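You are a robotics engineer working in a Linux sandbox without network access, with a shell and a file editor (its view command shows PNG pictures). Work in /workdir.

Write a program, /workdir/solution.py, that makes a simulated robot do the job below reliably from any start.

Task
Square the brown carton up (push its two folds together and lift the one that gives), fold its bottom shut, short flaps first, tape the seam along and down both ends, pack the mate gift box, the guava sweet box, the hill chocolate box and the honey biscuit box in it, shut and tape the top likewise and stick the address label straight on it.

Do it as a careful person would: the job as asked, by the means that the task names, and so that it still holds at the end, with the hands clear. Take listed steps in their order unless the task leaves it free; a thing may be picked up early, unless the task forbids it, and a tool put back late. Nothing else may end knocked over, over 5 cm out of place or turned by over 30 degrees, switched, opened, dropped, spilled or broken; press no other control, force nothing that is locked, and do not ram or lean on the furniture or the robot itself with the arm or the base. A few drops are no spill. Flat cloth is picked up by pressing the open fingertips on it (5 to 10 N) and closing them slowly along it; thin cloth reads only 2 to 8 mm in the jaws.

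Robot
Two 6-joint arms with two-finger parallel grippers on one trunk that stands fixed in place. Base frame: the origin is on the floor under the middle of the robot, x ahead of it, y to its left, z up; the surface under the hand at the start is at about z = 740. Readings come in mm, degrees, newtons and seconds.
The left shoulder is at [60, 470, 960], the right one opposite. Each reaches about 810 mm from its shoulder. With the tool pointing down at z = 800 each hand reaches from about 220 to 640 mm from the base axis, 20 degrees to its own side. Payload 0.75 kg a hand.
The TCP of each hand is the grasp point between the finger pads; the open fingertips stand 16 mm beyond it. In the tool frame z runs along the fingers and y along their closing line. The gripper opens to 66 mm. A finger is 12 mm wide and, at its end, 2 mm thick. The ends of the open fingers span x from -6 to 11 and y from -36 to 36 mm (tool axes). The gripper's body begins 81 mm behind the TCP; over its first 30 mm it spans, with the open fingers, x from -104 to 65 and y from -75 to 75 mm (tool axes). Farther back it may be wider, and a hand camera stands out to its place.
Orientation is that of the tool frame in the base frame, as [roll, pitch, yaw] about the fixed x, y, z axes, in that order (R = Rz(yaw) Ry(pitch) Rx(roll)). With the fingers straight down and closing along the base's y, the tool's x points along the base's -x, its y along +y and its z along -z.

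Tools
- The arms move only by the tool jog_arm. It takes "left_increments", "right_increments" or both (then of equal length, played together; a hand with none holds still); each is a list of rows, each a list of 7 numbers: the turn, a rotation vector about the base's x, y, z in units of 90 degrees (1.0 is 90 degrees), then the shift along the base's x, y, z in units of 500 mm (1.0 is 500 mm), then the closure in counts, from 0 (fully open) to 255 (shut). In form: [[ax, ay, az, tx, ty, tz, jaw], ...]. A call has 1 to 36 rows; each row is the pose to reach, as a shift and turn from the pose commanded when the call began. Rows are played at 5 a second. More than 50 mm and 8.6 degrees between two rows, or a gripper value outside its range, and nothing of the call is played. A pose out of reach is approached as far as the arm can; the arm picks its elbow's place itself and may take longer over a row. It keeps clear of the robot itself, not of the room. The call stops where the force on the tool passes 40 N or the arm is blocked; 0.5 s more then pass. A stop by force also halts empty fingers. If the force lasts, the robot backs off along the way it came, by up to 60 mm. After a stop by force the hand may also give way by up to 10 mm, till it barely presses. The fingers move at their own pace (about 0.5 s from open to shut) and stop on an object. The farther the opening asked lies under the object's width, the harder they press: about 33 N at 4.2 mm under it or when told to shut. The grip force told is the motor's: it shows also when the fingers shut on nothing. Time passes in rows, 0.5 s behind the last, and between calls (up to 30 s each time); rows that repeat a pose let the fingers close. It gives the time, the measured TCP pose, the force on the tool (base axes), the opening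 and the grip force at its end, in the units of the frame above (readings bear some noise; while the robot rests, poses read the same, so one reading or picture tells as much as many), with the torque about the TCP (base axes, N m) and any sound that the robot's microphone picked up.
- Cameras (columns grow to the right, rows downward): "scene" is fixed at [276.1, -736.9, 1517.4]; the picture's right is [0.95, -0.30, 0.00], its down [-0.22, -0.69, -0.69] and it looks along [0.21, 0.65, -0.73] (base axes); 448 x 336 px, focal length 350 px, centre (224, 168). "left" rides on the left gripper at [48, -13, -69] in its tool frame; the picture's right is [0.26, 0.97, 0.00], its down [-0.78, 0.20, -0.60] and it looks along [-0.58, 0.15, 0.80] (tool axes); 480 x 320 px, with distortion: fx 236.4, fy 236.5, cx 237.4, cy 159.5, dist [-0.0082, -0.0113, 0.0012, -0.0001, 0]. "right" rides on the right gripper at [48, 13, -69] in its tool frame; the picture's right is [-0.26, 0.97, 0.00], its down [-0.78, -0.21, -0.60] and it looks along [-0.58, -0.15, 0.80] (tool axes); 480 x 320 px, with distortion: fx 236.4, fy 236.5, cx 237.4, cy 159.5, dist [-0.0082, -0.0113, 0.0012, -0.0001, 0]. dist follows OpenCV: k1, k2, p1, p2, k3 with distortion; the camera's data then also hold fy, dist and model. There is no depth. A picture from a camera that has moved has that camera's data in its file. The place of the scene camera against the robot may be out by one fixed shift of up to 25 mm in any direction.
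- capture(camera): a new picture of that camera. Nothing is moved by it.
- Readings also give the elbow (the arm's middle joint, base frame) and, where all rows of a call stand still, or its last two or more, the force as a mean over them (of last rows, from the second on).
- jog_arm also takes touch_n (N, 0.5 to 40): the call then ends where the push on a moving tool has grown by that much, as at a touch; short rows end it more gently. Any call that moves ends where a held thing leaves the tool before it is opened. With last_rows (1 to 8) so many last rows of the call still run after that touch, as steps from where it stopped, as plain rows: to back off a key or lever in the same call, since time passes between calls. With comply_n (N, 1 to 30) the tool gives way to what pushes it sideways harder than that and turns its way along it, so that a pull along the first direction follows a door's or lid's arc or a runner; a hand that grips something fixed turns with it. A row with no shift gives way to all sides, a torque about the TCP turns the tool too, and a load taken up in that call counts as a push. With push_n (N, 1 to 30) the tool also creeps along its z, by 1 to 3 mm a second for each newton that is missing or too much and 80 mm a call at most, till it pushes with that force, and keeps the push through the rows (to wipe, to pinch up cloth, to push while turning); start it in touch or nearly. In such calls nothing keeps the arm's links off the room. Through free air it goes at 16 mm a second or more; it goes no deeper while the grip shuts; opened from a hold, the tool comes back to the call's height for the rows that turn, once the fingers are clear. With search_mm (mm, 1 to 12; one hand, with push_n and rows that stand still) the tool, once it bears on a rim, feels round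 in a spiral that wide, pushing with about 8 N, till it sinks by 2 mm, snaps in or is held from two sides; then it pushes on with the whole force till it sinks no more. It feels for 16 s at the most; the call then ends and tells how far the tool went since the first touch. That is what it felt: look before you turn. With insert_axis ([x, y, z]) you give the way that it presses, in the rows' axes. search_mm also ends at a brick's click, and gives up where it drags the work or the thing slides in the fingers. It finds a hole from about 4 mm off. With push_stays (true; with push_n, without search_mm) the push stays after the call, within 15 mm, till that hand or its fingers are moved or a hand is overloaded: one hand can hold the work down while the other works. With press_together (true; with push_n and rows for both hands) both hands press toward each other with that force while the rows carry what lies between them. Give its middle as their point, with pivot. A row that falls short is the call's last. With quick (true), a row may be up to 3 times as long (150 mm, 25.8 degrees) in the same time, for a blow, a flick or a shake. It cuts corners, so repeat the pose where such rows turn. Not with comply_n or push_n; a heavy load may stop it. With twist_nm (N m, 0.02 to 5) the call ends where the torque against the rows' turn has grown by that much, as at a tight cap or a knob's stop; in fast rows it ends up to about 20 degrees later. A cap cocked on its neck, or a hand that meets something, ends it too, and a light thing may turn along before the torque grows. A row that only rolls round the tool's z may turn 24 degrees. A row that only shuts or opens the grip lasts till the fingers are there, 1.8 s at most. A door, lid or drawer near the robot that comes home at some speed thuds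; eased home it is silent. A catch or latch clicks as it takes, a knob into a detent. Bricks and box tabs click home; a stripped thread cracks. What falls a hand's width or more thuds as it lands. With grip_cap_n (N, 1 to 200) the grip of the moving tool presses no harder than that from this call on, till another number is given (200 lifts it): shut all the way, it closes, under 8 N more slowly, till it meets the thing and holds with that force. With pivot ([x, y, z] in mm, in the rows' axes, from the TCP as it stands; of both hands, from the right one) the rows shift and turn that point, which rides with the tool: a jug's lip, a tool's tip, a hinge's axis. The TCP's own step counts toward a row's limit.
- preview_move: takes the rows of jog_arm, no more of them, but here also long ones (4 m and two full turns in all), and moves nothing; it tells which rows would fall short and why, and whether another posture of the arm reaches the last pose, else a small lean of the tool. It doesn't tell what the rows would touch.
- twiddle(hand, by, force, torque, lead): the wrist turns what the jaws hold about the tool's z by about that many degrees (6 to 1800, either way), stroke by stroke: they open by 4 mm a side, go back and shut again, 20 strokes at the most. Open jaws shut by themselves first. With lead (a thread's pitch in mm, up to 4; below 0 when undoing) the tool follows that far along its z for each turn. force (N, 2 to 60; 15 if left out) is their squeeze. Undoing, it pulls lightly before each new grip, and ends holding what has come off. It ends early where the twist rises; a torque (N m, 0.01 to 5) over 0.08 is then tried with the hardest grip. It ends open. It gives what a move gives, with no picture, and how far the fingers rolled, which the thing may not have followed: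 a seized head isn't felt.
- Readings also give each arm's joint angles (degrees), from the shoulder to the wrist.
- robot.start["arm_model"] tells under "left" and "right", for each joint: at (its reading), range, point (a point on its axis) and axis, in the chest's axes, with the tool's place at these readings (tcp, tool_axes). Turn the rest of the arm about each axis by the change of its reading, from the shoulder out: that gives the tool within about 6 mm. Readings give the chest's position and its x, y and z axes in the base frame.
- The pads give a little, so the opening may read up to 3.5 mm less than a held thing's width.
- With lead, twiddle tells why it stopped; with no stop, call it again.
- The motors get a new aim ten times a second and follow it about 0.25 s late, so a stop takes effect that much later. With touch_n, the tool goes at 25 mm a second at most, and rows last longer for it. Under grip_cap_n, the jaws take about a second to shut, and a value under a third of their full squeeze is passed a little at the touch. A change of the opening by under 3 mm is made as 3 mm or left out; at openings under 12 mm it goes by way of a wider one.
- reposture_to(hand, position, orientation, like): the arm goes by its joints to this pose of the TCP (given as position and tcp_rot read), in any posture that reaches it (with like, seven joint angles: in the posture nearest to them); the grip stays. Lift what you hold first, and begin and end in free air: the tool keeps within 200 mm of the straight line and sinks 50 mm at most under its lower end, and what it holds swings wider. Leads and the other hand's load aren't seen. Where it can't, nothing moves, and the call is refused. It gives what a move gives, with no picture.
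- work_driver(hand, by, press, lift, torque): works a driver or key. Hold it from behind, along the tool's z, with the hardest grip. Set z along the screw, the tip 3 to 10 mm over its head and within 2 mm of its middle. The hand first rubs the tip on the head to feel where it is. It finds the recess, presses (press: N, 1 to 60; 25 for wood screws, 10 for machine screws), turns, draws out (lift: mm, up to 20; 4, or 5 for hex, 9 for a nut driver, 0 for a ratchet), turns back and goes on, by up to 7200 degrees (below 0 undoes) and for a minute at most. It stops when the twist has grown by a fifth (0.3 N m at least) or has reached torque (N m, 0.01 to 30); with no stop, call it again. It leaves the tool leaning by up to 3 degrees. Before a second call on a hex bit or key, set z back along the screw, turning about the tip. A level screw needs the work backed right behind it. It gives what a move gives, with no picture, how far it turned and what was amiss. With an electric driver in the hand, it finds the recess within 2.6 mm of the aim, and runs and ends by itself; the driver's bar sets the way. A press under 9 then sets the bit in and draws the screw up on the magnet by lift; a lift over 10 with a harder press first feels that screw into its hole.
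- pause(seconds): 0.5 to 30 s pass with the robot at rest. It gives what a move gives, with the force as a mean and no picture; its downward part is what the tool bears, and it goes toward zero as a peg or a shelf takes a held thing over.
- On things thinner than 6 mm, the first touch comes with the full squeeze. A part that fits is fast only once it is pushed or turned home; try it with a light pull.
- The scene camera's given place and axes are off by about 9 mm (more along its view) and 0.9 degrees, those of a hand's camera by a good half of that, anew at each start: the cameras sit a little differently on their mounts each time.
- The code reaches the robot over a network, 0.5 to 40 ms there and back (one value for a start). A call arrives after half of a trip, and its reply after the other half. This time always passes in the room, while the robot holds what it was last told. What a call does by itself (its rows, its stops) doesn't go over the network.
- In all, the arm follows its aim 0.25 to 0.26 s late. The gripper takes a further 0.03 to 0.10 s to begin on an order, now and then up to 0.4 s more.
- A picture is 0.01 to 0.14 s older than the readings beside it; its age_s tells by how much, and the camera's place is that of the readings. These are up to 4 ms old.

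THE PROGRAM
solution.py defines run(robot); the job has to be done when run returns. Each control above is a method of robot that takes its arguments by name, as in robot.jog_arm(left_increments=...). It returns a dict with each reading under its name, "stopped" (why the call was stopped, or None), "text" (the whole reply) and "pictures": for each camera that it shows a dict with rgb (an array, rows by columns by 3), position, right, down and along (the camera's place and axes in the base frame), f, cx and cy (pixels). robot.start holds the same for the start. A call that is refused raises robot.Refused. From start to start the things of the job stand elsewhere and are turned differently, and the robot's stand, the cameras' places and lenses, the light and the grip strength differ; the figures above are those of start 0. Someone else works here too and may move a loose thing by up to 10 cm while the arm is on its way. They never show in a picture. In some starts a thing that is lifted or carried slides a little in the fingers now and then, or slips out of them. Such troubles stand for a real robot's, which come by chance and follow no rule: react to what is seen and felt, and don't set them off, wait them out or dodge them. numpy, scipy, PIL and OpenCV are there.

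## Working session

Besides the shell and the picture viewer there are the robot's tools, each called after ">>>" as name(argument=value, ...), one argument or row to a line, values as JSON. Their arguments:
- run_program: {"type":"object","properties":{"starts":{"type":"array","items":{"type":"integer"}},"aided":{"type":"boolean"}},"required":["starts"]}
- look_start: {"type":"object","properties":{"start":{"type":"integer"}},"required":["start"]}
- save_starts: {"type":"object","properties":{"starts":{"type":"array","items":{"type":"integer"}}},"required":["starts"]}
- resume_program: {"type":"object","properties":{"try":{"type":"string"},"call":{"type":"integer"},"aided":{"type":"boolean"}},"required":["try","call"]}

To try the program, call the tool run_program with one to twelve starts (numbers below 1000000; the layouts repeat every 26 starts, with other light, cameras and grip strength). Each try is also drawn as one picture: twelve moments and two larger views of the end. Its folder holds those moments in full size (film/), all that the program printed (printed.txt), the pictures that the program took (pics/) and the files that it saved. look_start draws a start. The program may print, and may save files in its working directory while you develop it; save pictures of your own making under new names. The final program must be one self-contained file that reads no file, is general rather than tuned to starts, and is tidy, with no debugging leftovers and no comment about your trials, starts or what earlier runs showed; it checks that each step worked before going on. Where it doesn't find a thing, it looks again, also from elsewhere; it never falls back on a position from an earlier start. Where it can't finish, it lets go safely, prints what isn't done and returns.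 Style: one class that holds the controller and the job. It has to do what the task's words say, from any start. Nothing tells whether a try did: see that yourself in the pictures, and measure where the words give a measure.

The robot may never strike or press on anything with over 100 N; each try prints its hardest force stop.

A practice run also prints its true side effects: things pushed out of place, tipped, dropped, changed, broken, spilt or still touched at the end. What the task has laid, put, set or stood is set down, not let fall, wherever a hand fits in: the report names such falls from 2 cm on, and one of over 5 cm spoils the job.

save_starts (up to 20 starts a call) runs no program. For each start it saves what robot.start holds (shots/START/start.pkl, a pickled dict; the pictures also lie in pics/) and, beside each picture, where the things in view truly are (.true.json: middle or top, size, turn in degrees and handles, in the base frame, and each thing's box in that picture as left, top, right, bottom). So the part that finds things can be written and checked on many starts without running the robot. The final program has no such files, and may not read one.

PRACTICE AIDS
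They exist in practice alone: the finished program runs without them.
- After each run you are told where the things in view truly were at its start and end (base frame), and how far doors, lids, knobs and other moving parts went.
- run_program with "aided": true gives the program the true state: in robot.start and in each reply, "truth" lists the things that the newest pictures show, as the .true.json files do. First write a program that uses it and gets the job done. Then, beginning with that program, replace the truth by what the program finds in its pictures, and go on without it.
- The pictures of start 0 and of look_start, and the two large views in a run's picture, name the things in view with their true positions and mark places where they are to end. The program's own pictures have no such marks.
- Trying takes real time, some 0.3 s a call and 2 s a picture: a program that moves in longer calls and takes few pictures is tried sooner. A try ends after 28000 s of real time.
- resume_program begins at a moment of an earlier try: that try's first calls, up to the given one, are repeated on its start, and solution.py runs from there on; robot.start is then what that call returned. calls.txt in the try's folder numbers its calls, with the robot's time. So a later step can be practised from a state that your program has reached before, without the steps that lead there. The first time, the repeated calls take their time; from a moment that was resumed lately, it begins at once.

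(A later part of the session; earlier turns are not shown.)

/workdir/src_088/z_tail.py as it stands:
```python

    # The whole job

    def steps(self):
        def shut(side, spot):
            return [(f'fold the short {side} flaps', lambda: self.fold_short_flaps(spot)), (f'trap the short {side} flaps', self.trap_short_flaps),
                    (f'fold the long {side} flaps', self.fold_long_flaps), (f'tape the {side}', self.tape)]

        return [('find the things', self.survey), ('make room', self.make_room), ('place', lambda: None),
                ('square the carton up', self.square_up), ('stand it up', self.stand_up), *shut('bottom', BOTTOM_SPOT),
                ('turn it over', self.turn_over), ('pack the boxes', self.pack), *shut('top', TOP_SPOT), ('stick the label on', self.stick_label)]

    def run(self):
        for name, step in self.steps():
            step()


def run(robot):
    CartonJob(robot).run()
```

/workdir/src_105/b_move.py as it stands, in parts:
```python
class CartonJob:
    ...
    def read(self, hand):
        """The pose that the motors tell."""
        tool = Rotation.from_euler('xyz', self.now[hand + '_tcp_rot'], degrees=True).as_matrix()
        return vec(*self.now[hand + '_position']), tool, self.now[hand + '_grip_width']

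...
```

```bash
cd /workdir; cat devrun.py; cat tr3.py; cat tr8.py; cat tr9.py; ls runs | tail -30
```

```text
"""development wrapper: logging, checkpoints, resume"""
import sys,os,time,pickle,glob,traceback,re
sys.path.insert(0,'/workdir')
import numpy as np, cv2
import job
from job import *
np.set_printoptions(precision=1,suppress=True,linewidth=220)
LOG=open('log.txt','w'); REC=open('rec.pkl','wb')
def log(*a): print(*a,file=LOG,flush=True)
def say(*a): print(*a); log(*a)
class Link:
    more=None
    def __init__(s,robot,n=0): s.r=robot; s.start=robot.start; s.Refused=robot.Refused; s.n=n; s.truth={}; s.wall={}; s.fresh={}; s.note(robot.start)
    def note(s,r):
        s.fresh={t['name']:t for t in r.get('truth') or []}; s.truth.update(s.fresh)
    def __getattr__(s,name):
        def call(**kw):
            t=time.time(); r=getattr(s.r,name)(**kw); s.n+=1; s.wall[name]=s.wall.get(name,0)+time.time()-t; s.note(r); return r
        return call
    def brief(s):
        f=s.fresh; out=[]
        for k in ('brown carton','brown carton back wall'):
            if k in f: out.append('%s %s %s %s'%(k[13:] or 'front',f[k]['centre'],f[k].get('yaw',''),f[k].get('tilt','')))
        out+=['%s %.0f'%(''.join(w[0] for w in n.split()[2:]),t['now']) for n,t in sorted(f.items()) if 'now' in t]
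        if s.more: out+=['%s %s %s %s'%(k.split()[0],f[k]['centre'],f[k].get('yaw',''),f[k].get('tilt','')) for k in f if re.search(s.more,k)]
        return ' '.join(out)
def where():
    return '>'.join('%s:%d'%(f.name,f.lineno) for f in traceback.extract_stack() if f.filename.endswith('job.py') and f.name not in('go','move','grip','send','run'))[-60:]
class Dev(CartonJob):
    watch=()
    def send(self,rows,**o):
        r=super().send(rows,**o); w=where()
        extra=[l for l in self.now['text'].split('\n') if not l.startswith(('left_','right_','chest','time_s','left joints','right joints','stops so far','truth'))]
        log('#%d t%.0f %s rows %d'%(self.robot.n,self.now['time_s'],w,max(map(len,rows.values()))),*['| %s tips %s lag %s F %s w %.1f q %s'%(h[0],self.tips(h),self.lag(h),self.force(h),self.read(h)[2],self.joints(h).round().astype(int)) for h in rows],[e[:150] for e in extra] or '')
        if any(re.search(k,w) for k in self.watch): self.peek()
        elif self.robot.fresh and not w.startswith(('survey','make_room')): log('      T',self.robot.brief(),self.gunlog())
        for h in rows: pickle.dump((h,self.robot.n,self.command[h],self.joints(h),self.now[h+'_force'],self.now[h+'_moment'],r),REC); REC.flush()
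        return r
    def peek(self,cam='scene'):
        P=self.robot.capture(camera=cam)['pictures'][cam]; cv2.imwrite('p%03d.png'%self.robot.n,P['rgb'][...,::-1]); log('      P%d'%self.robot.n,self.robot.brief(),self.gunlog())
    def gunlog(self):
        T=self.robot.truth; g=self.robot.fresh.get('red tape gun')
        if not g or not len(self.load[RIGHT]) or self.gun_home is None or self.carton is None: return ''
        F=self.pose(RIGHT)[1]@GUN_SAG.T; o=self.pose(RIGHT)[0]-F@GUN_GRIP; gy=F[:,1]; gc=vec(*g['centre'])
        for _ in range(4): gx=unit(gc-vec(*g['handles'][0])-17*gy); gy=unit(gy-gx*(gx@gy))
        b=heading(self.carton.place[2]+wrap(T['brown carton']['yaw']+90-self.carton.place[2],180)); a=np.cross(Z,b); c=(vec(*T['brown carton']['centre'])+vec(*T['brown carton back wall']['centre']))/2; c[2]=self.carton.rim+2
        B=np.array([a,b,Z]); tilt=lambda x:yaw_of((-x@a,-x[2]))
        return 'roller %s tilt %.0f skew %s read %s %.0f'%(B@(gc+141.5*gx-50.5*gy-c),tilt(gx),57.3*(B@np.cross(gx,gy))[::2],B@(o+F@ROLLER-c),tilt(F[:,0]))
    def taped(self,view,a,b):
        r=super().taped(view,a,b); log('   taped %.2f'%r,view.n); return r
    def sight_gun(self,f):
        r=super().sight_gun(f); log('   sighted: aim aside %.0f carton aside %.0f swing was %.1f'%(*r,self.gun_swing)); return r
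    def roll(self,*a,**k):
        r=super().roll(*a,**k)
        if self.gunwatch or 'red tape gun' not in self.robot.fresh: self.peek('right')
        log('      M %.2f w %.1f ff %.0f'%(vec(*self.now['right_moment'])@self.frame()[2],self.read(RIGHT)[2],self.now['right_finger_force'])); return r
    gunwatch=False
    def tape(self,spot,tab):
        try: super().tape(spot,tab)
        finally:
            if not len(self.load[RIGHT]):
              with contextlib.suppress(RuntimeError):
                m,a,b=self.frame(); self.travel({RIGHT:[watching(RIGHT,m-215*a-190*b+130*Z,m-90*a-20*Z)]}); self.peek('right'); os.rename('p%03d.png'%self.robot.n,'far%d.png'%tab); self.travel({RIGHT:[self.resting(RIGHT)]})
    def view_of(self,hand,shot,joints,pose):
        pickle.dump(dict(hand=hand,shot=shot,joints=joints,pose=pose,truth=self.robot.fresh,fault=self.fault,tint=dict(self.table_tint)),open('v%03d.pkl'%self.robot.n,'wb'))
        v=super().view_of(hand,shot,joints,pose); v.n=self.robot.n; log('#%d look'%v.n,hand,where(),self.robot.brief()); return v
    def fit(self,views,model,guess,*a,**k):
        r=super().fit(views,model,guess,*a,**k); log('   fit',where(),vec(*guess),'->',r[0],'sd',r[1],'agree %.2f'%r[2])
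        for v in views:
            if not hasattr(v,'im'): v.im=cv2.resize(np.uint8(v.rgb[...,::-1]),None,fx=1.5,fy=1.5)
            if len(views)>2 and (len(guess)<7 and k.get('calibrate') or len(guess)==4): continue
            for c,F in model(r[0]): cv2.polylines(v.im,[np.int32(np.clip(q*1.5+.25,-3000,3000)*8) for q in self.project(v,F)],True,(255,255,0) if r[2]>.6 else (255,0,255),1,cv2.LINE_AA,3)
            cv2.imwrite('f%03d.png'%v.n,v.im)
        return r
def startno(): return int(os.getcwd().split('start')[-1])
def main(robot,src=None,first=0,last=99,watch=(),cls=Dev,extra=None,skip=()):
    """src: run whose checkpoint before step `first` is taken up"""
    link=Link(robot); j=cls(link); j.watch=watch
    if src is not None:
        n,state=pickle.load(open(glob.glob('/workdir/runs/%03d_start%d/ck%02d.pkl'%(src,startno(),first))[0],'rb')); j.__dict__.update(state); link.n=n; j.watch=watch
        if len(j.gun)==3: j.gun=np.r_[j.gun,1]; j.obstacles['stand']=block((0,0,0),0,(376,1230,833))
    t0=time.time(); steps=j.steps()
    def check(k):
        pickle.dump((link.n,{a:b for a,b in j.__dict__.items() if a!='robot'}|{'now':{a:b for a,b in j.now.items() if a not in('pictures','truth')}}),open('ck%02d.pkl'%k,'wb'))
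    try:
        for k in range(first,min(last+1,len(steps))):
            if k in skip: continue
            check(k); link.more={1:'box',2:'box',8:'box',12:'address'}.get(k); say('== step %d %s: call %d, sim %.0f, wall %.0f'%(k,steps[k][0],link.n,j.now['time_s'],time.time()-t0)); steps[k][1]()
        check(k+1); say('== end: call %d, sim %.0f, wall %.0f'%(link.n,j.now['time_s'],time.time()-t0),{a:round(b) for a,b in link.wall.items()})
        if extra: extra(j)
    except Exception as e:
        say('FAILED at call',link.n,traceback.format_exc()[-700:]); j.peek()
    return j
def middle(robot,src,step,n,cls=Dev,watch=()):
    """state of checkpoint `step`, but the arms as they are now"""
    link=Link(robot,n); j=cls(link)
    state=pickle.load(open(glob.glob('/workdir/runs/%03d_start%d/ck%02d.pkl'%(src,startno(),step))[0],'rb'))[1]
    j.__dict__.update({k:v for k,v in state.items() if k not in('now','goal','lead','aim','command','drift','owed','unsure','load')}); j.watch=watch
    if len(j.gun)==3: j.gun=np.r_[j.gun,1]; j.obstacles['stand']=block((0,0,0),0,(376,1230,833))
    for h in HANDS: j.take_up(h,j.command[h])
    j.unsure=set(HANDS)
    return j
def guarded(j,f):
    try: f(); say('== done: call',j.robot.n)
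    except Exception: say('FAILED at call',j.robot.n,traceback.format_exc()[-700:]); j.peek()
import sys,glob,re
a=sys.argv[1].split('_'); L=open(glob.glob('runs/%s_start%s/log.txt'%tuple(a))[0]).read().split('\n')
def num(s): return ' '.join(str(round(float(x))) for x in re.findall(r'-?\d+\.?\d*',s))
for i,l in enumerate(L):
    m=re.match(r'#(\d+) t\d+ (\S+) rows.*\| r tips.*?lag (\[.*?\]) F (\[.*?\]) w (\S+)',l)
    if m and int(sys.argv[2])<=int(m.group(1))<=int(sys.argv[3]):
        blk=' '.join(L[i+1:i+5]); blk=re.split(r'#\d+ t',blk)[0]
        r=re.search(r'roller (\[.*?\]) tilt (\S+) skew (\[.*?\]) read (\[.*?\]) (\S+)',blk); M=re.search(r' M (\S+)',blk)
        print(m.group(1),re.sub(r':\d+','','>'.join(m.group(2).split('>')[-2:]))[:18],'lag',num(m.group(3)),'F',num(m.group(4)),'w',m.group(5),'M',M.group(1) if M else '','| %s t%s sk %s | %s t%s'%(num(r.group(1)),r.group(2),num(r.group(3)),num(r.group(4)),r.group(5)) if r else '',' '.join(re.findall('rip|snap|stop',l)))
import sys,glob,re
for run in sys.argv[1:]:
  for d in sorted(glob.glob('runs/%s_start*'%run)):
    L=open(d+'/log.txt').read().split('\n'); out=None
    for i,l in enumerate(L):
        m=re.match(r'#(\d+) t\d+ (\S+) rows',l)
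        if not m: continue
        w=m[2]
        if 'lay_tape' in w and 'bring_gun' in w and w.endswith('travel:531') or re.search(r'lay_tape:\d+>bring_gun:\d+>travel',w):
            if out: print(out)
            out='%s #%s'%(d[5:].replace('start',''),m[1]); ff=None
        if out is None: continue
        blk=re.split(r'#\d+ t',' '.join(L[i+1:i+5]))[0]
        if 'roll_along' in w and '>roll:' in w and ' rows ' in l and int(re.search(r'rows (\d+)',l)[1])>8:
            r=re.search(r'roller \[(.*?)\] tilt (\S+)',blk); M=re.search(r'M (\S+) w (\S+) ff (\S+)',blk)
            out+=' | %s %s t%s w%s ff%s'%(re.search(r'roll_along:\d\d(\d+)',w)[1],r and ' '.join('%.0f'%float(x) for x in r[1].split()),r and r[2],M and M[2],M and M[3])
        if 'snap' in l and 'end_tape' not in w: out+=' SNAP@'+re.findall(r'(\w+:\d+)>roll:',w+'>roll:')[0]
        if 'end_tape' in w and 'snap' in l: out+=' cut'
        if 'tape_seen' in w: out+=' '+' '.join(re.findall(r'taped (\S+)',' '.join(L[i+1:i+7])))
        if 'stop' in l: out+=' STOP@'+w[-30:]
    if out: print(out)
import sys,glob,re
for run in sys.argv[1:]:
  for d in sorted(glob.glob('runs/%s_start*'%run)):
    L=open(d+'/log.txt').read().split('\n'); out=None; rows=[]
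    for i,l in enumerate(L):
        m=re.match(r'#(\d+) t\d+ (\S+) rows',l)
        if 'sighted' in l and out is not None: out+=' (aim %s)'%l.split()[3]
        if not m: continue
        w=m[2]
        if re.search(r'lay_tape:\d+>bring_gun:\d+>travel',w):
            if out: rows.append(out)
            out='%s #%s'%(d[5:].replace('start',''),m[1]); k=0
        if out is None or 'lay_tape' not in w and 'roll_along' not in w and 'start_tape' not in w: continue
        blk=re.split(r'#\d+ t',' '.join(L[i+1:i+5]))[0]
        r=re.search(r'roller \[(.*?)\] tilt (\S+) skew \[(.*?)\] read \[(.*?)\]',blk)
        if r and '| r tips' in l and ('start_tape' in w or 'bring_gun' in w or 'roll_along' in w and int(re.search(r'rows (\d+)',l)[1])>8):
            a=[float(x) for x in r[1].split()]; b=[float(x) for x in r[4].split()]
            out+=' %s%.0f/%.0f'%('|' if 'roll_along' in w else '',a[1],b[1])
            if 'roll_along' in w:
                fl=dict(re.findall(r'(\w+f) (\d+)',blk)); top=float(re.search(r'tips \[.*?(\S+)\s*\]',l)[1])<(1070 if a[0]<0 else 1000)
                out+='@%.0f[%s %s]'%(a[0],*((fl.get('ftf'),fl.get('btf')) if top else (fl.get('fbf'),fl.get('bbf'))))
        if 'snap' in l and 'roll_along' in w and 'end_tape' not in w: out+=' SNAP'
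    if out: rows.append(out)
    print('\n'.join(rows).replace('None','-'))
102_start47
102_start48
102_start49
102_start50
102_start51
103_start42
104_start27
104_start28
104_start29
104_start32
104_start33
104_start34
104_start35
104_start37
104_start38
104_start42
104_start49
104_start50
105_start27
105_start29
105_start30
105_start32
105_start33
105_start34
105_start38
105_start42
105_start45
105_start47
105_start49
105_start52
```

```bash
cd /workdir; cat src/c_see.py src/z_tail.py; python3 tr3.py 105_27 300 345 | cut -c1-170
```

```text
    # Seeing

    def look(self, hand):
        """A picture from a hand's camera, with a mask for each colour."""
        reply = self.robot.capture(camera=hand)
        return self.view_of(hand, reply['pictures'][hand], self.joints(hand), self.read(hand))

    def view_of(self, hand, shot, joints, pose):
        lens = np.array([[shot['f'], 0, shot['cx']], [0, shot.get('fy', shot['f']), shot['cy']], [0, 0, 1]])
        rgb = cv2.undistort(shot['rgb'], lens, vec(*shot.get('dist', [0] * 5))).astype(np.float32)
        view = SimpleNamespace(hand=hand, lens=lens, rgb=rgb, joints=joints, eye=vec(*shot['position']),
                               axes=np.column_stack([shot['right'], shot['down'], shot['along']]))
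        fingers = np.zeros(rgb.shape[:2], np.uint8)
        for side in (-1, 1):
            corners = [vec(x * (8 + .325 * d), side * (pose[2] / 2 - 2 + y * (6 + .46 * d)), FINGERTIP + 2 - d)
                       for d in (0, 72) for x in (-1, 1) for y in (0, 1)]
            pixels = self.project(view, corners @ pose[1].T + pose[0], np.zeros(15))
            cv2.fillConvexPoly(fingers, cv2.convexHull(pixels.astype(np.int32)), 1)
        scene = rgb[..., 1][(fingers == 0) & (rgb.min(2) < 190)]
        smooth = cv2.GaussianBlur(rgb, (0, 0), .7) * np.float32(np.clip(105 / np.median(scene), 1, 2.5))
        light = np.log(smooth + 8)
        tint = light[..., ::2] - light[..., 1:2]
        table = (np.abs(tint - self.table_tint[hand]).max(2) < .13) & (tint.max(2) < -.06) & (smooth[..., 1] > 50)
        if table.mean() > .05:
            self.table_tint[hand] = np.median(tint[table], 0)
        tint = tint - self.table_tint[hand].astype(np.float32)
        nearest = np.argmin([(tint[..., 0] - r) ** 2 + (tint[..., 1] - b) ** 2 for _, r, b in TINTS], 0)
        names = [name for name, _, _ in TINTS]
        nearest[(smooth.max(2) < 13) | (fingers > 0) & (smooth.max(2) < 90)] = names.index('grey')
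        masks = {name: (np.array(names) == name)[nearest].astype(np.float32) for name in set(names)}
        masks['white'] = masks['grey'] * (smooth.min(2) > 150)
        masks['hidden'] = cv2.morphologyEx(masks['grey'] - masks['white'], cv2.MORPH_OPEN, np.ones((4, 4)))
        for name, size in ('card', 5), ('white', 7), ('red', 7), ('purple', 7), ('yellow', 7), ('green', 11):
            solid = cv2.medianBlur(masks[name], 3)
            masks[name] = cv2.morphologyEx(solid, cv2.MORPH_CLOSE, cv2.getStructuringElement(cv2.MORPH_ELLIPSE, (size, size)))
        eye, frame = self.camera(view)
        rays = np.dstack([*np.mgrid[:rgb.shape[0], :rgb.shape[1]][::-1], np.ones(rgb.shape[:2])]) @ (frame @ np.linalg.inv(lens)).T
        floor = (eye[0] - TABLE_EDGE) * rays[..., 2] > (eye[2] - TABLE) * rays[..., 0]
        masks['unclear'] = np.maximum(masks['hidden'], floor)  # the floor has the colour of card
        view.masks = masks
        return view

    def camera(self, view, fault=None):
        """The true place and axes of the camera that took a view."""
        fault = self.fault[view.hand] if fault is None else fault
        read, tool, _ = forward(view.hand, view.joints)
        true, true_tool, _ = forward(view.hand, view.joints + fault[:6])
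        eye = true + fault[6:9] + true_tool @ ((view.eye - read) @ tool + fault[9:12])
        return eye, true_tool @ tool.T @ view.axes @ turn(fault[12:])

    def project(self, view, points, fault=None):
        eye, frame = self.camera(view, fault)
        rays = (points - eye) @ frame @ view.lens.T
        return rays[..., :2] / np.maximum(rays[..., 2:], 1)

    def floor_map(self, views, colour, height):
        """Per cell of the table: 1 where the views show the colour at that height, -1 where another, 0 if hidden."""
        votes, weights = 0, 1e-3
        for view in views:
            pixels = self.project(view, self.cells + Z * height)
            rays = self.cells + Z * height - view.eye
            seen = sample(1 - view.masks['hidden'] * (.7 if colour == 'white' else 1), pixels)
            seen = seen * (rays[..., 2] ** 2 / (rays ** 2).sum(2)) ** 2
            votes, weights = votes + seen * (2 * sample(view.masks[colour], pixels) - 1), weights + seen
        return (votes / (weights + .05)).astype(np.float32)

    def scan(self, views, colour, height, size, yaws, allowed=True):
        """Where a level rectangle of a colour fits best, as (x, y, yaw) and a score up to 1."""
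        chart, best = self.floor_map(views, colour, height), (None, -1)
        half = int(np.hypot(*size) / 2 / CELL) + 6
        grid = np.stack(np.mgrid[-half:half + 1, -half:half + 1], -1) * CELL
        for yaw in yaws:
            out = (np.abs(grid @ turn(Z * yaw)[:2, :2]) - vec(*size) / 2).max(2)
            inner, rim = out < 0, (out > 3) & (out < 22)
            score = cv2.filter2D(chart, -1, (.6 * inner / inner.sum() - .4 * rim / rim.sum()).astype(np.float32),
                                 borderType=cv2.BORDER_CONSTANT) * allowed
            if score.max() > best[1]:
                best = vec(*self.cells[np.unravel_index(score.argmax(), score.shape)][:2], yaw), score.max()
        return best

    def cover(self, views, shape, guess, strides):
        """Shifts a model of card until its silhouettes cover the card in the views."""
        charts = [cv2.resize((2 * v.masks['card'] - 1) * (1 - v.masks['unclear']), None, fx=.25, fy=.25, interpolation=cv2.INTER_AREA)
                  for v in views]

        def score(values):
            total = 0
            for view, chart in zip(views, charts):
                silhouette = np.zeros(chart.shape, np.uint8)
                for corners in np.clip(self.project(view, shape(values)) * 2, -8000, 8000).astype(np.int32):
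                    cv2.fillConvexPoly(silhouette, corners, 1, shift=3)
                total += (chart * silhouette).sum()
            return total

        best = vec(*guess)
        for scale, stride in itertools.product((4, 4, 4, 2, 2, 1, 1), np.diag(strides)[np.nonzero(strides)]):
            best = max((best, best + stride * scale, best - stride * scale), key=score)
        return best

    def edges(self, view, colour, quads, reach):
        """Seeks the colour's edge across the model's outline: which points, their normals and where it was found."""
        face, edge, share, normal = outline(self.project(view, quads), view.rgb.shape)
        if not len(face):
            return None
        start = self.project(view, quads[face, edge] * (1 - share[:, None]) + quads[face, (edge + 1) % 4] * share[:, None])
        steps = np.arange(-reach - 4, reach + 4.1, .5)
        lines = start[:, None] + steps[:, None] * normal[:, None]
        total = np.cumsum(sample(view.masks[colour], lines), 1)
        fall, where = (2 * total[:, 8:-8] - total[:, :-16] - total[:, 16:]) / 8, steps[8:-8] + .25
        best = np.argmax(fall - .25 * np.abs(where) / reach, 1)
        shades = sample(view.rgb, lines)
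        slope = np.linalg.norm(shades[:, 2:] - shades[:, :-2], axis=2) ** 3 * (np.abs(steps[1:-1] - where[best, None]) < 1.8)
        found = start + normal * (slope @ steps[1:-1] / (slope.sum(1) + 1e-9))[:, None]
        shown = 1 - view.masks['unclear' if colour == 'card' else 'hidden'] * (colour != 'white')
        good = (fall.max(1) > .55) & (sample(shown, (found + 4 * normal)[None])[0] > .5)
        open_view = sample(shown, (start + 4 * normal)[None])[0] > .5
        return SimpleNamespace(view=view, face=face[good], edge=edge[good], share=share[good, None],
                               normal=normal[good], found=found[good], expected=(open_view | good).sum())

    def fit(self, views, model, guess, spread, reaches=(14, 8, 4, 3), calibrate=False, play=2):
        """Fits a model, which gives (colour, quads) pairs, to the outlines in the views.

        With `calibrate` the arms' faults are fitted along with it. Returns the values, their
        uncertainty, and the share of the outline in view that agrees within `play` pixels."""
        n = len(guess)
        prior, spread = vec(*guess), vec(*spread)
        values = prior.copy()
        if calibrate:
            prior, spread = np.r_[prior, np.zeros(30)], np.r_[spread, FAULT_SPREAD, FAULT_SPREAD]
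            values = np.r_[values, self.fault[LEFT], self.fault[RIGHT]]

        def faults(v):
            return dict(zip(HANDS, v[n:].reshape(2, -1))) if calibrate else self.fault

        def misses(v):
            parts, fault, out = model(v[:n]), faults(v), []
            for k, m in marks:
                quads = parts[k][1]
                points = quads[m.face, m.edge] * (1 - m.share) + quads[m.face, (m.edge + 1) % 4] * m.share
                out.append(((self.project(m.view, points, fault[m.view.hand]) - m.found) * m.normal).sum(1))
            return np.concatenate(out)

        for reach in reaches:
            marks = [(k, self.edges(view, colour, quads, reach))
                     for view in views for k, (colour, quads) in enumerate(model(values[:n]))]
            marks = [(k, m) for k, m in marks if m]
            if sum(len(m.face) for _, m in marks) < 8:
                return values[:n], spread[:n], 0
            miss = left = misses(values)
            slope = np.array([misses(values + step) - miss for step in np.eye(len(values)) * .02]).T / .02
            for scale in (reach, reach / 2, reach / 4, reach / 4):
                weighted = slope.T / (1 + (left / scale) ** 2) / EDGE_NOISE ** 2
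                information = weighted @ slope + np.diag(spread ** -2.0)
                step = -np.linalg.solve(information, weighted @ miss + (values - prior) / spread ** 2)
                left = miss + slope @ step
            values = values + step
            self.fault = faults(values)
        agree = (np.abs(left) < play).sum() / sum(m.expected for _, m in marks)
        return values[:n], np.sqrt(np.diag(np.linalg.inv(information)))[:n], agree


    # The whole job

    def steps(self):
        def shut(side, spot, tab):
            return [(f'fold the short {side} flaps', lambda: self.fold_short_flaps(self.spot_near(spot))),
                    (f'fold the long {side} flaps', lambda: self.fold_long_flaps(self.spot_near(spot))),
                    (f'tape the {side}', lambda: self.tape(self.spot_near(spot), tab))]

        return [('find the things', self.survey), ('make room', self.make_room), ('square the carton up', self.square_up),
                ('stand it up', self.stand_up), *shut('bottom', BOTTOM_SPOT, 60), ('turn it over', self.turn_over),
                ('pack the boxes', self.pack), *shut('top', TOP_SPOT, 47), ('stick the label on', self.stick_label)]

    def let_go(self):
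        """Sets down what the hands hold, and draws them back."""
        if self.gun_home is not None and self.has_gun():
            self.put_gun()
        for hand in HANDS:
            if len(self.load[hand]):
                position, tool, _ = self.pose(hand)
                self.go(hand, shifted(self.goal[hand], (TABLE - (self.load[hand] @ tool.T + position)[:, 2].min()) * Z), step=10, touch_n=12)
        self.grip(HANDS, OPEN)
        self.move({h: [shifted(backed(self.pose(h), 50), 60 * Z, OPEN)] for h in HANDS})

    def run(self):
        steps = self.steps()
        for k, (_, step) in enumerate(steps):
            try:
                step()
            except (RuntimeError, self.robot.Refused) as trouble:
                print(f'Stopped: {trouble}. Not done: ' + ', '.join(name for name, _ in steps[k:]) + '.')
                with contextlib.suppress(RuntimeError, self.robot.Refused):
                    self.let_go()
                return
        print('The carton is packed, taped and labelled.')


def run(robot):
    CartonJob(robot).run()
301 take_gun>lift_gun lag 1 -1 1 F 2 0 3 w 56.0 M   
302 take_gun>lift_gun lag 2 -1 0 F -2 3 3 w 56.0 M   
303 take_gun>lift_gun lag 0 1 1 F -2 2 4 w 21.8 M   
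304 take_gun>lift_gun lag 2 -2 7 F 0 1 -9 w 21.8 M   
305 take_gun>lift_gun lag 3 -2 7 F 0 0 -9 w 21.8 M   
307 bring_gun>travel lag 1 2 12 F -8 -4 -7 w 21.8 M  | -164 -11 31 t75 sk 0 1 | -164 -9 33 t75 
311 start_tape>roll lag 1 3 10 F -11 -6 -7 w 21.8 M -0.06 | -158 -1 -21 t91 sk 0 1 | -160 1 -20 t90 
312 start_tape>roll lag 1 4 10 F -13 -5 -6 w 21.8 M -0.03 | -156 -3 -43 t95 sk 1 1 | -156 1 -42 t95 
313 start_tape>roll lag -15 21 10 F 18 3 -4 w 23.6 M -1.05 | -135 -4 -52 t92 sk 2 2 | -116 3 -45 t98 rip
314 start_tape>roll lag -15 21 14 F 6 -2 -9 w 23.6 M -0.99 | -135 -3 -28 t92 sk 2 2 | -115 2 -20 t98 rip
315 roll_on_top>roll lag -1 1 -1 F 5 6 2 w 24.6 M -0.19 | -93 -8 11 t57 sk 2 4 | -64 9 4 t66 rip
318 roll_on_top>roll lag 3 1 9 F -6 -5 -6 w 21.8 M 0.12 | -78 -20 12 t67 sk 3 6 | -79 5 14 t67 
319 roll_on_top>roll lag -1 -4 -8 F 2 3 9 w 21.8 M -0.23 | -84 -18 12 t64 sk 4 8 | -84 36 14 t65 
321 roll_on_top>roll lag 3 1 10 F -2 -1 -7 w 21.8 M 0.18 | -77 -33 14 t67 sk 4 10 | -78 21 14 t67 
322 roll_on_top>roll lag -1 -2 -8 F 3 4 8 w 21.8 M -0.24 | -83 -17 12 t64 sk 4 8 | -82 60 17 t65 
324 roll_on_top>roll lag 3 1 12 F -1 -2 -8 w 21.8 M 0.12 | -77 -30 14 t66 sk 4 10 | -77 48 15 t67 
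325 roll_on_top>roll lag -2 -1 -9 F 2 1 7 w 21.8 M -0.36 | -86 -1 13 t63 sk 2 3 | -80 84 25 t64 rip
332 roll_along>roll lag -38 15 -12 F 2 -4 2 w 24.2 M -0.65 | 59 -7 14 t26 sk 3 4 | 91 80 -5 t38 rip rip rip
333 roll_along>roll lag -40 16 -12 F 3 -4 2 w 24.2 M -0.55 | 67 -6 13 t24 sk 3 4 | 98 80 -5 t36 
334 roll_along>roll lag -40 16 -12 F 3 -4 2 w 24.2 M -0.56 | 75 -5 12 t25 sk 3 4 | 105 80 -6 t36 
335 roll_along>roll lag -40 16 -12 F 2 -5 1 w 24.2 M -0.52 | 81 -6 13 t24 sk 3 4 | 112 80 -5 t36 rip
336 roll_along>roll lag -40 16 -12 F 2 -5 2 w 24.2 M -0.53 | 89 -4 13 t24 sk 2 4 | 119 80 -5 t36 
337 roll_along>roll lag -40 16 -12 F 2 -4 3 w 24.2 M -0.49 | 95 -6 13 t24 sk 3 4 | 126 80 -5 t36 
338 roll_along>roll lag -40 16 -12 F 3 -4 2 w 24.2 M -0.48 | 102 -6 13 t24 sk 3 4 | 133 80 -5 t36 rip
339 roll_along>roll lag -41 17 -12 F 3 -4 1 w 24.2 M -0.50 | 110 -6 13 t24 sk 3 4 | 138 80 -6 t36 
340 roll_along>roll lag -40 16 -12 F 2 -5 2 w 24.2 M -0.57 | 117 -4 11 t25 sk 2 4 | 146 80 -6 t36 
341 end_tape>roll lag -17 10 -8 F -7 3 2 w 27.8 M 0.63 | 140 -24 -78 t45 sk 7 6 | 106 84 -26 t28 snap
342 >roll lag -37 17 1 F -1 1 -8 w 23.8 M 0.14 | 148 8 -45 t69 sk 0 0 | 128 75 -21 t61 
343 >roll lag -36 16 0 F 0 2 -7 w 23.8 M 0.09 | 150 17 -40 t79 sk -2 -3 | 127 75 -17 t71 
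344 end_tape>roll lag -39 15 -3 F 1 6 -2 w 23.2 M 0.26 | 178 -73 52 t69 sk -2 -4 | 164 -21 76 t63 
```

```bash
cd /workdir; python3 - <<'E'
import re
L=open('runs/105_start27/log.txt').read().split('\n')
on=False
for l in L:
    m=re.match(r'#(\d+)',l)
    if m: on=308<=int(m[1])<=333
    if on: print(l[:260])
E
python3 tr3.py 105_27 360 500 | grep -v lift_gun | cut -c1-150 | awk 'NR%1==0' | grep -v "roll_along>roll lag.*[0-9] $" | head -70
```

```text
#308 look left lambda>:1863>tape:1688>lay_tape:1652>sight_gun:1566>look:564 back wall [359.0, -173.0, 792.0]   btf 46 bw 90 fbf 90 ftf 45 lbf 90 ltf 87 lw 90 rtf 87 rw 90
   fit <lambda>:1863>tape:1688>lay_tape:1652>sight_gun:1569 [390.2 -92.4  68.1] -> [391.4 -93.1  68.4] sd [1.4 0.7 0.2] agree 0.77
   fit <lambda>:1863>tape:1688>lay_tape:1652>sight_gun:1571 [0. 0. 0. 0.] -> [ 0.4 -1.2  3.7  1.2] sd [3.6 4.4 1.6 1. ] agree 0.64
   sighted: aim aside 4 carton aside -0 swing was 0.0
#309 t485 <lambda>:1863>tape:1688>lay_tape:1654>travel:532 rows 11 | l tips [331.3 -67.5 922.6] lag [ 1.9 -0.2 -1.7] F [-3.7  9.8  0.1] w 65.6 q [  73   37   68  -35   58 -113] 
      T back wall [359.0, -173.0, 792.0]   bbf 90 btf 46 bw 90 fbf 90 ftf 45 lbf 90 ltf 87 lw 90 rtf 87 roller [-162.1  -11.4   32.3] tilt 75 skew [0.3 1. ] read [-164.4   -8.4   33.6] 75
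#310 t487 <lambda>:1863>tape:1688>lay_tape:1655 rows 7 | l tips [334.3 -72.1 850.7] lag [ -0.9   4.1 -18.5] F [-0.8  0.3 11.6] w 64.2 q [  73   42   73  -42   48 -104] 
      T back wall [359.0, -173.0, 792.0]   bbf 90 btf 88 bw 90 fbf 90 ftf 87 lbf 90 ltf 90 lw 90 rtf 90 roller [-162.6  -12.8   32.3] tilt 75 skew [0.5 1.5] read [-165.    -7.9   33.7] 75
#311 t489 mbda>:1863>tape:1688>lay_tape:1657>start_tape:1590>roll:1585 rows 6 | r tips [ 579.1 -146.2 1010.5] lag [ 1.   2.8 10.4] F [-11.4  -5.6  -7. ] w 21.8 q [ 24  33  58  27  64 -51] 
      T back wall [359.0, -173.0, 792.0]   bbf 90 btf 88 bw 90 fbf 90 ftf 87 lbf 90 ltf 90 lw 90 rtf 90 roller [-158.2   -1.4  -20.7] tilt 91 skew [0.2 0.9] read [-160.2    1.4  -20.1] 90
      M -0.06 w 21.8 ff 21
#312 t490 mbda>:1863>tape:1688>lay_tape:1657>start_tape:1594>roll:1585 rows 2 | r tips [ 589.1 -151.3  985. ] lag [ 1.3  3.7 10.2] F [-13.3  -4.7  -6. ] w 21.8 q [ 22  38  54  31  67 -52] 
      T back wall [359.0, -173.0, 792.0]   bbf 90 btf 88 bw 90 fbf 90 ftf 87 lbf 90 ltf 90 lw 90 rtf 90 roller [-155.5   -3.   -43.3] tilt 95 skew [0.6 1.3] read [-155.5    0.6  -41.9] 95
      M -0.03 w 21.8 ff 21
#313 t492 mbda>:1863>tape:1688>lay_tape:1657>start_tape:1595>roll:1585 rows 7 | r tips [ 560.4 -139.6  979.9] lag [-15.3  20.9  10.3] F [17.7  3.3 -4.2] w 23.6 q [ 24  33  64  32  63 -51] ['heard: rip']
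      T back wall [359.0, -173.0, 792.0]   bbf 90 btf 89 bw 90 fbf 90 ftf 88 lbf 90 ltf 90 lw 90 rtf 90 roller [-135.1   -3.5  -51.8] tilt 92 skew [1.6 1.7] read [-116.1    3.   -44.6] 98
      M -1.05 w 23.6 ff 21
#314 t493 mbda>:1863>tape:1688>lay_tape:1657>start_tape:1596>roll:1585 rows 4 | r tips [ 560.2 -140.1 1003.6] lag [-15.1  21.3  13.5] F [ 5.8 -2.1 -8.8] w 23.6 q [ 24  33  60  31  67 -47] ['heard: rip']
      T back wall [359.0, -173.0, 792.0]   bbf 90 btf 89 bw 90 fbf 90 ftf 88 lbf 90 ltf 90 lw 90 rtf 90 roller [-135.1   -3.   -27.9] tilt 92 skew [2.1 1.6] read [-114.8    1.7  -20.4] 98
      M -0.99 w 23.6 ff 21
#315 t498 bda>:1863>tape:1688>lay_tape:1659>roll_on_top:1607>roll:1585 rows 24 | r tips [ 416.1  -78.  1032.3] lag [-1.3  0.6 -0.6] F [5.  5.8 2.3] w 24.6 q [ 51   6  98 -14  32 -19] ['heard: rip']
      T back wall [358.0, -173.0, 792.0]   bbf 90 btf 90 bw 90 fbf 90 ftf 88 lbf 90 ltf 90 lw 90 rtf 90 roller [-92.8  -8.3  11.4] tilt 57 skew [1.9 3.8] read [-64.5   9.4   3.9] 66
      M -0.19 w 24.6 ff 20
#316 t504 <lambda>:1863>tape:1688>lay_tape:1659>roll_on_top:1611 rows 22 | l tips [269.7 -26.7 993.4] lag [ 2.  -0.8 -2. ] F [ 0.3  0.  -3.7] w 65.6 q [ 81  27  71 -40  74  36] 
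      T back wall [358.0, -173.0, 792.0]   btf 90 bw 90 fbf 90 ftf 88 lbf 90 ltf 90 lw 90 rtf 90 rw 90 roller [-90.6  -9.2  11.2] tilt 57 skew [2.1 4. ] read [-64.4   8.6   3.8] 66
#317 look left :1688>lay_tape:1659>roll_on_top:1613>sight_gun:1566>look:564 front [423.0, -11.0, 792.0] -21.0 90 back wall [358.0, -173.0, 792.0]   btf 90 bw 90 fbf 90 ftf 88 lbf 90 ltf 90 lw 90 rtf 90
   fit 1863>tape:1688>lay_tape:1659>roll_on_top:1613>sight_gun:1569 [390.2 -92.4  68.3] -> [391.3 -92.7  68.7] sd [0.9 0.5 0.2] agree 0.86
   fit 1863>tape:1688>lay_tape:1659>roll_on_top:1613>sight_gun:1571 [0. 0. 0. 0.] -> [-11.7  19.5  27.8  -6.5] sd [4.3 3.1 1.3 0.7] agree 0.48
   sighted: aim aside 17 carton aside 0 swing was 0.0
#318 t505 bda>:1863>tape:1688>lay_tape:1659>roll_on_top:1617>roll:1585 rows 4 | r tips [ 432.4  -86.6 1043.5] lag [2.6 1.2 8.9] F [-5.8 -5.4 -6.3] w 21.8 q [ 48   6  94  -8  36 -25] 
      T front [423.0, -11.0, 792.0] -21.0 90 back wall [358.0, -173.0, 792.0]   btf 90 bw 90 fbf 90 ftf 88 lbf 90 ltf 90 lw 90 rtf 90 roller [-78.3 -19.9  11.9] tilt 67 skew [2.6 6.1] read [-79.4   5.   14.5] 67
      M 0.12 w 21.8 ff 21
#319 t507 bda>:1863>tape:1688>lay_tape:1659>roll_on_top:1619>roll:1585 rows 6 | r tips [ 432.6  -78.4 1041.3] lag [-0.9 -4.1 -8.4] F [2.5 3.1 9. ] w 21.8 q [ 48   5 100  -4  24 -30] 
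      T front [423.0, -11.0, 792.0] -21.0 90 back wall [358.0, -173.0, 792.0]   btf 90 bw 90 fbf 90 ftf 88 lbf 90 ltf 90 lw 90 rtf 90 roller [-83.6 -18.5  12.1] tilt 64 skew [3.7 7.7] read [-83.6  35.5  13.5] 65
      M -0.23 w 21.8 ff 21
#320 look left :1688>lay_tape:1659>roll_on_top:1613>sight_gun:1566>look:564 front [423.0, -11.0, 792.0] -21.0 90 back wall [358.0, -173.0, 792.0]   bbf 90 btf 90 bw 90 fbf 90 ftf 88 lbf 90 ltf 90 lw 90
   fit 1863>tape:1688>lay_tape:1659>roll_on_top:1613>sight_gun:1569 [390.2 -92.4  68.5] -> [391.6 -93.   68.7] sd [1.3 0.6 0.2] agree 0.85
   fit 1863>tape:1688>lay_tape:1659>roll_on_top:1613>sight_gun:1571 [0. 0. 0. 0.] -> [ -5.4  -1.1  38.1 -10.8] sd [3.2 2.5 1.5 0.8] agree 0.48
   sighted: aim aside 27 carton aside 0 swing was 5.0
#321 t508 bda>:1863>tape:1688>lay_tape:1659>roll_on_top:1617>roll:1585 rows 3 | r tips [ 432.   -85.7 1043.2] lag [ 2.9  1.4 10. ] F [-2.2 -1.1 -7.4] w 21.8 q [ 47   5  98  -2  30 -31] 
      T front [423.0, -11.0, 792.0] -21.0 90 back wall [358.0, -173.0, 792.0]   bbf 90 btf 90 bw 90 fbf 90 ftf 88 lbf 90 ltf 90 lw 90 roller [-76.8 -33.2  14.5] tilt 67 skew [ 4.1 10.1] read [-78.4  20.6  13.5] 67
      M 0.18 w 21.8 ff 20
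#322 t510 bda>:1863>tape:1688>lay_tape:1659>roll_on_top:1619>roll:1585 rows 6 | r tips [ 433.   -78.7 1042.2] lag [-1.4 -2.3 -7.9] F [3.3 3.9 8.3] w 21.8 q [ 45   4 106  18  15 -53] 
      T front [423.0, -11.0, 792.0] -21.0 90 back wall [359.0, -173.0, 792.0]   bbf 90 btf 90 bw 90 fbf 90 ftf 88 lbf 90 ltf 90 lw 90 roller [-82.9 -17.4  12. ] tilt 64 skew [4.  7.5] read [-82.3  59.9  16.9] 65
      M -0.24 w 21.8 ff 21
#323 look left :1688>lay_tape:1659>roll_on_top:1613>sight_gun:1566>look:564 front [423.0, -11.0, 792.0] -21.0 90 back wall [359.0, -173.0, 792.0]   bbf 90 btf 90 bw 90 fbf 90 ftf 88 lbf 90 ltf 90 lw 90
   fit 1863>tape:1688>lay_tape:1659>roll_on_top:1613>sight_gun:1569 [390.2 -92.4  68.6] -> [390.1 -92.2  68.6] sd [2.2 0.9 0.2] agree 0.85
   fit 1863>tape:1688>lay_tape:1659>roll_on_top:1613>sight_gun:1571 [0. 0. 0. 0.] -> [ -0.9   1.4  37.4 -11.7] sd [3.  2.5 1.4 0.8] agree 0.44
   sighted: aim aside 27 carton aside 0 swing was 12.9
#324 t511 bda>:1863>tape:1688>lay_tape:1659>roll_on_top:1617>roll:1585 rows 3 | r tips [ 431.9  -83.4 1042.8] lag [ 3.   0.7 11.9] F [-1.4 -2.2 -8.5] w 21.8 q [ 45   4 104  16  20 -50] 
      T front [423.0, -11.0, 792.0] -21.0 90 back wall [359.0, -173.0, 792.0]   bbf 90 btf 90 bw 90 fbf 90 ftf 88 lbf 90 ltf 90 lw 90 roller [-76.7 -30.4  13.6] tilt 66 skew [ 3.7 10.1] read [-76.9  47.7  14.8] 67
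      M 0.12 w 21.8 ff 21
#325 t513 bda>:1863>tape:1688>lay_tape:1659>roll_on_top:1619>roll:1585 rows 6 | r tips [ 432.8  -78.6 1044.7] lag [-1.5 -1.1 -8.8] F [1.6 0.7 7.4] w 21.8 q [  43    3  110   70   12 -105] ['heard: rip']
      T front [423.0, -11.0, 792.0] -21.0 90 back wall [359.0, -173.0, 792.0]   bbf 90 btf 89 bw 90 fbf 90 ftf 89 lbf 90 ltf 90 lw 90 roller [-85.6  -0.9  13.1] tilt 63 skew [1.9 3.1] read [-80.5  83.7  24.9] 64
      M -0.36 w 21.8 ff 21
#326 t516 <lambda>:1863>tape:1688>lay_tape:1660>roll_along:1625 rows 12 | l tips [395.7 -17.2 883.8] lag [ 1.4 -2.8 -2.8] F [-6.2  5.9  0.8] w 55.6 q [ 41  42  70  50  61 -92] 
      T front [423.0, -11.0, 792.0] -21.0 90 back wall [359.0, -173.0, 792.0]   bbf 90 btf 89 bw 90 fbf 90 ftf 90 lbf 90 ltf 90 lw 90 roller [-82.6  -1.6  11.9] tilt 64 skew [2.  3.3] read [-79.9  83.8  24.4] 64
#327 t517 <lambda>:1863>tape:1688>lay_tape:1660>roll_along:1626 rows 4 | l tips [399.9 -23.3 852.6] lag [ -2.7   2.8 -20.2] F [-1.1  0.7 13.4] w 55.6 q [ 41  45  70  54  58 -97] 
      T front [423.0, -11.0, 792.0] -21.0 90 back wall [359.0, -173.0, 792.0]   bbf 90 btf 89 bw 90 fbf 90 ftf 90 lbf 90 ltf 90 lw 90 roller [-83.3  -1.8  12. ] tilt 64 skew [2.  3.3] read [-80.2  83.6  23.8] 64
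#332 t525 mbda>:1863>tape:1688>lay_tape:1660>roll_along:1627>roll:1585 rows 23 | r tips [204.    9.4 976.9] lag [-37.6  14.8 -12.5] F [ 1.6 -3.8  2.2] w 24.2 q [  91   11  121   72  -45 -106] ['heard: rip, rip, rip']
      T front [423.0, -11.0, 792.0] -21.0 90 back wall [359.0, -173.0, 792.0]   bbf 90 btf 89 bw 90 fbf 90 ftf 90 lbf 90 ltf 90 lw 90 roller [59.1 -6.8 13.6] tilt 26 skew [2.9 4.5] read [91.3 80.5 -4.7] 38
      M -0.65 w 24.2 ff 21
#333 t526 mbda>:1863>tape:1688>lay_tape:1660>roll_along:1630>roll:1585 rows 3 | r tips [193.   13.4 971.7] lag [-40.1  16.1 -12.2] F [ 3.  -4.4  1.9] w 24.2 q [  94   13  120   72  -48 -106] 
      T front [423.0, -11.0, 792.0] -21.0 90 back wall [359.0, -173.0, 792.0]   bbf 90 btf 89 bw 90 fbf 90 ftf 90 lbf 90 ltf 90 lw 90 roller [67.2 -5.7 13.1] tilt 24 skew [3.  3.8] read [97.8 80.2 -5.3] 36
      M -0.55 w 24.2 ff 21
363 bring_gun>travel lag 4 -1 10 F -9 -6 -8 w 21.8 M  | -155 -7 35 t75 sk 0 1 | -154 -8 35 t75 
367 start_tape>roll lag 2 2 10 F -13 -4 -7 w 21.8 M -0.03 | -155 -4 -18 t91 sk 1 2 | -152 -4 -19 t91 
368 start_tape>roll lag 1 2 9 F -13 -6 -7 w 21.8 M -0.09 | -151 -4 -40 t96 sk 0 2 | -148 -5 -40 t96 
369 start_tape>roll lag -15 19 8 F 18 4 -3 w 23.6 M -1.21 | -136 -3 -49 t91 sk 2 1 | -109 -2 -42 t98 rip
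370 start_tape>roll lag -14 19 11 F 7 -2 -9 w 24.0 M -1.09 | -135 -3 -25 t91 sk 2 1 | -107 -3 -18 t99 rip
373 roll_on_top>roll lag -21 10 -8 F 7 5 5 w 23.2 M -0.27 | -84 0 12 t65 sk 0 0 | -64 7 7 t71 
375 roll_on_top>roll lag -24 7 -11 F 2 4 10 w 21.8 M -0.03 | -66 -10 12 t70 sk 1 4 | -65 14 11 t71 
376 roll_on_top>roll lag -22 6 -12 F 2 3 9 w 21.8 M 0.08 | -64 -8 12 t71 sk 1 4 | -62 14 11 t71 rip
377 roll_on_top>roll lag -22 6 -12 F 2 3 10 w 21.8 M 0.06 | -61 -7 12 t71 sk 1 3 | -61 13 11 t71 rip
380 roll_on_top>roll lag -20 11 7 F -7 -4 -7 w 21.8 M 0.12 | -79 -14 13 t73 sk 1 4 | -78 0 13 t73 
381 roll_on_top>roll lag -22 6 -12 F 4 4 9 w 21.8 M 0.04 | -83 2 12 t70 sk 0 1 | -81 28 12 t71 rip
415 end_tape>roll lag -172 74 -44 F -1 2 10 w 29.6 M -1.44 | -75 16 10 t27 sk -11 5 | -13 60 -36 t50 rip
424 >roll lag -152 67 -21 F -1 0 5 w 29.8 M -1.17 | -43 -2 11 t49 sk -8 4 | 35 51 -8 t72 
425 >roll lag -153 69 -25 F -2 -2 7 w 29.6 M -1.05 | -50 -2 12 t58 sk -8 2 | 31 50 5 t81 
426 end_tape>roll lag -147 67 -2 F 3 6 -2 w 21.8 M 0.14 | 70 -138 62 t73 sk -7 9 | 85 -58 63 t77 snap
431 bring_gun>travel lag -145 59 -6 F 1 0 -1 w 21.8 M  | -485 -576 -18 t24 sk -24 52 | -476 -580 -24 t26 
432 tape>put_gun lag 3 -4 -3 F 1 -3 -1 w 21.8 M  | -330 -505 -43 t15 sk -13 56 | -326 -507 -48 t16 
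433 tape>put_gun lag 1 -2 -4 F -3 2 2 w 21.8 M  | -333 -501 -77 t1 sk -2 57 | -328 -508 -119 t15 
434 tape>put_gun lag 2 -3 -4 F 0 0 -1 w 55.8 M   
435 tape>put_gun lag -1 -2 -4 F 0 2 -5 w 55.8 M   
436 overview>travel lag -2 -2 -5 F 0 -1 -4 w 65.8 M   
439 see_gun>travel lag 0 -3 -6 F 1 0 4 w 65.8 M   
447 bring_gun>travel lag 0 -3 6 F -9 -6 -9 w 21.8 M  | -160 -8 41 t75 sk 0 2 | -159 -9 39 t75 
451 start_tape>roll lag 0 0 5 F -13 -5 -7 w 21.8 M 0.03 | -161 -3 -14 t90 sk 0 2 | -156 -2 -14 t91 
452 start_tape>roll lag -2 0 4 F -11 -4 -7 w 21.8 M -0.03 | -156 -3 -35 t95 sk 0 2 | -152 -2 -36 t95 
453 start_tape>roll lag -17 16 6 F 19 4 -2 w 23.6 M -0.99 | -137 -4 -46 t91 sk 1 3 | -110 0 -39 t98 rip
454 start_tape>roll lag -17 17 5 F 4 -2 -9 w 23.6 M -1.10 | -136 -2 -18 t91 sk 2 2 | -110 -1 -12 t98 rip
458 roll_on_top>roll lag -26 11 -12 F 7 4 4 w 21.8 M -0.21 | -71 3 11 t70 sk -1 0 | -68 8 11 t71 
460 roll_on_top>roll lag -27 6 -11 F 3 4 7 w 21.8 M 0.11 | -68 0 11 t71 sk 0 2 | -66 11 10 t71 
461 roll_on_top>roll lag -28 7 -11 F 4 3 8 w 21.8 M 0.08 | -68 -4 11 t71 sk 0 4 | -67 11 10 t72 
462 roll_on_top>roll lag -28 7 -11 F 3 4 7 w 21.8 M 0.06 | -68 -7 11 t71 sk 0 4 | -67 12 10 t72 
465 roll_on_top>roll lag -25 10 2 F -7 -5 -7 w 21.8 M 0.11 | -84 -14 20 t72 sk 0 6 | -83 3 18 t73 
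466 roll_on_top>roll lag -29 8 -11 F 4 3 7 w 21.8 M 0.04 | -89 -5 11 t71 sk 0 4 | -86 20 10 t72 rip
```

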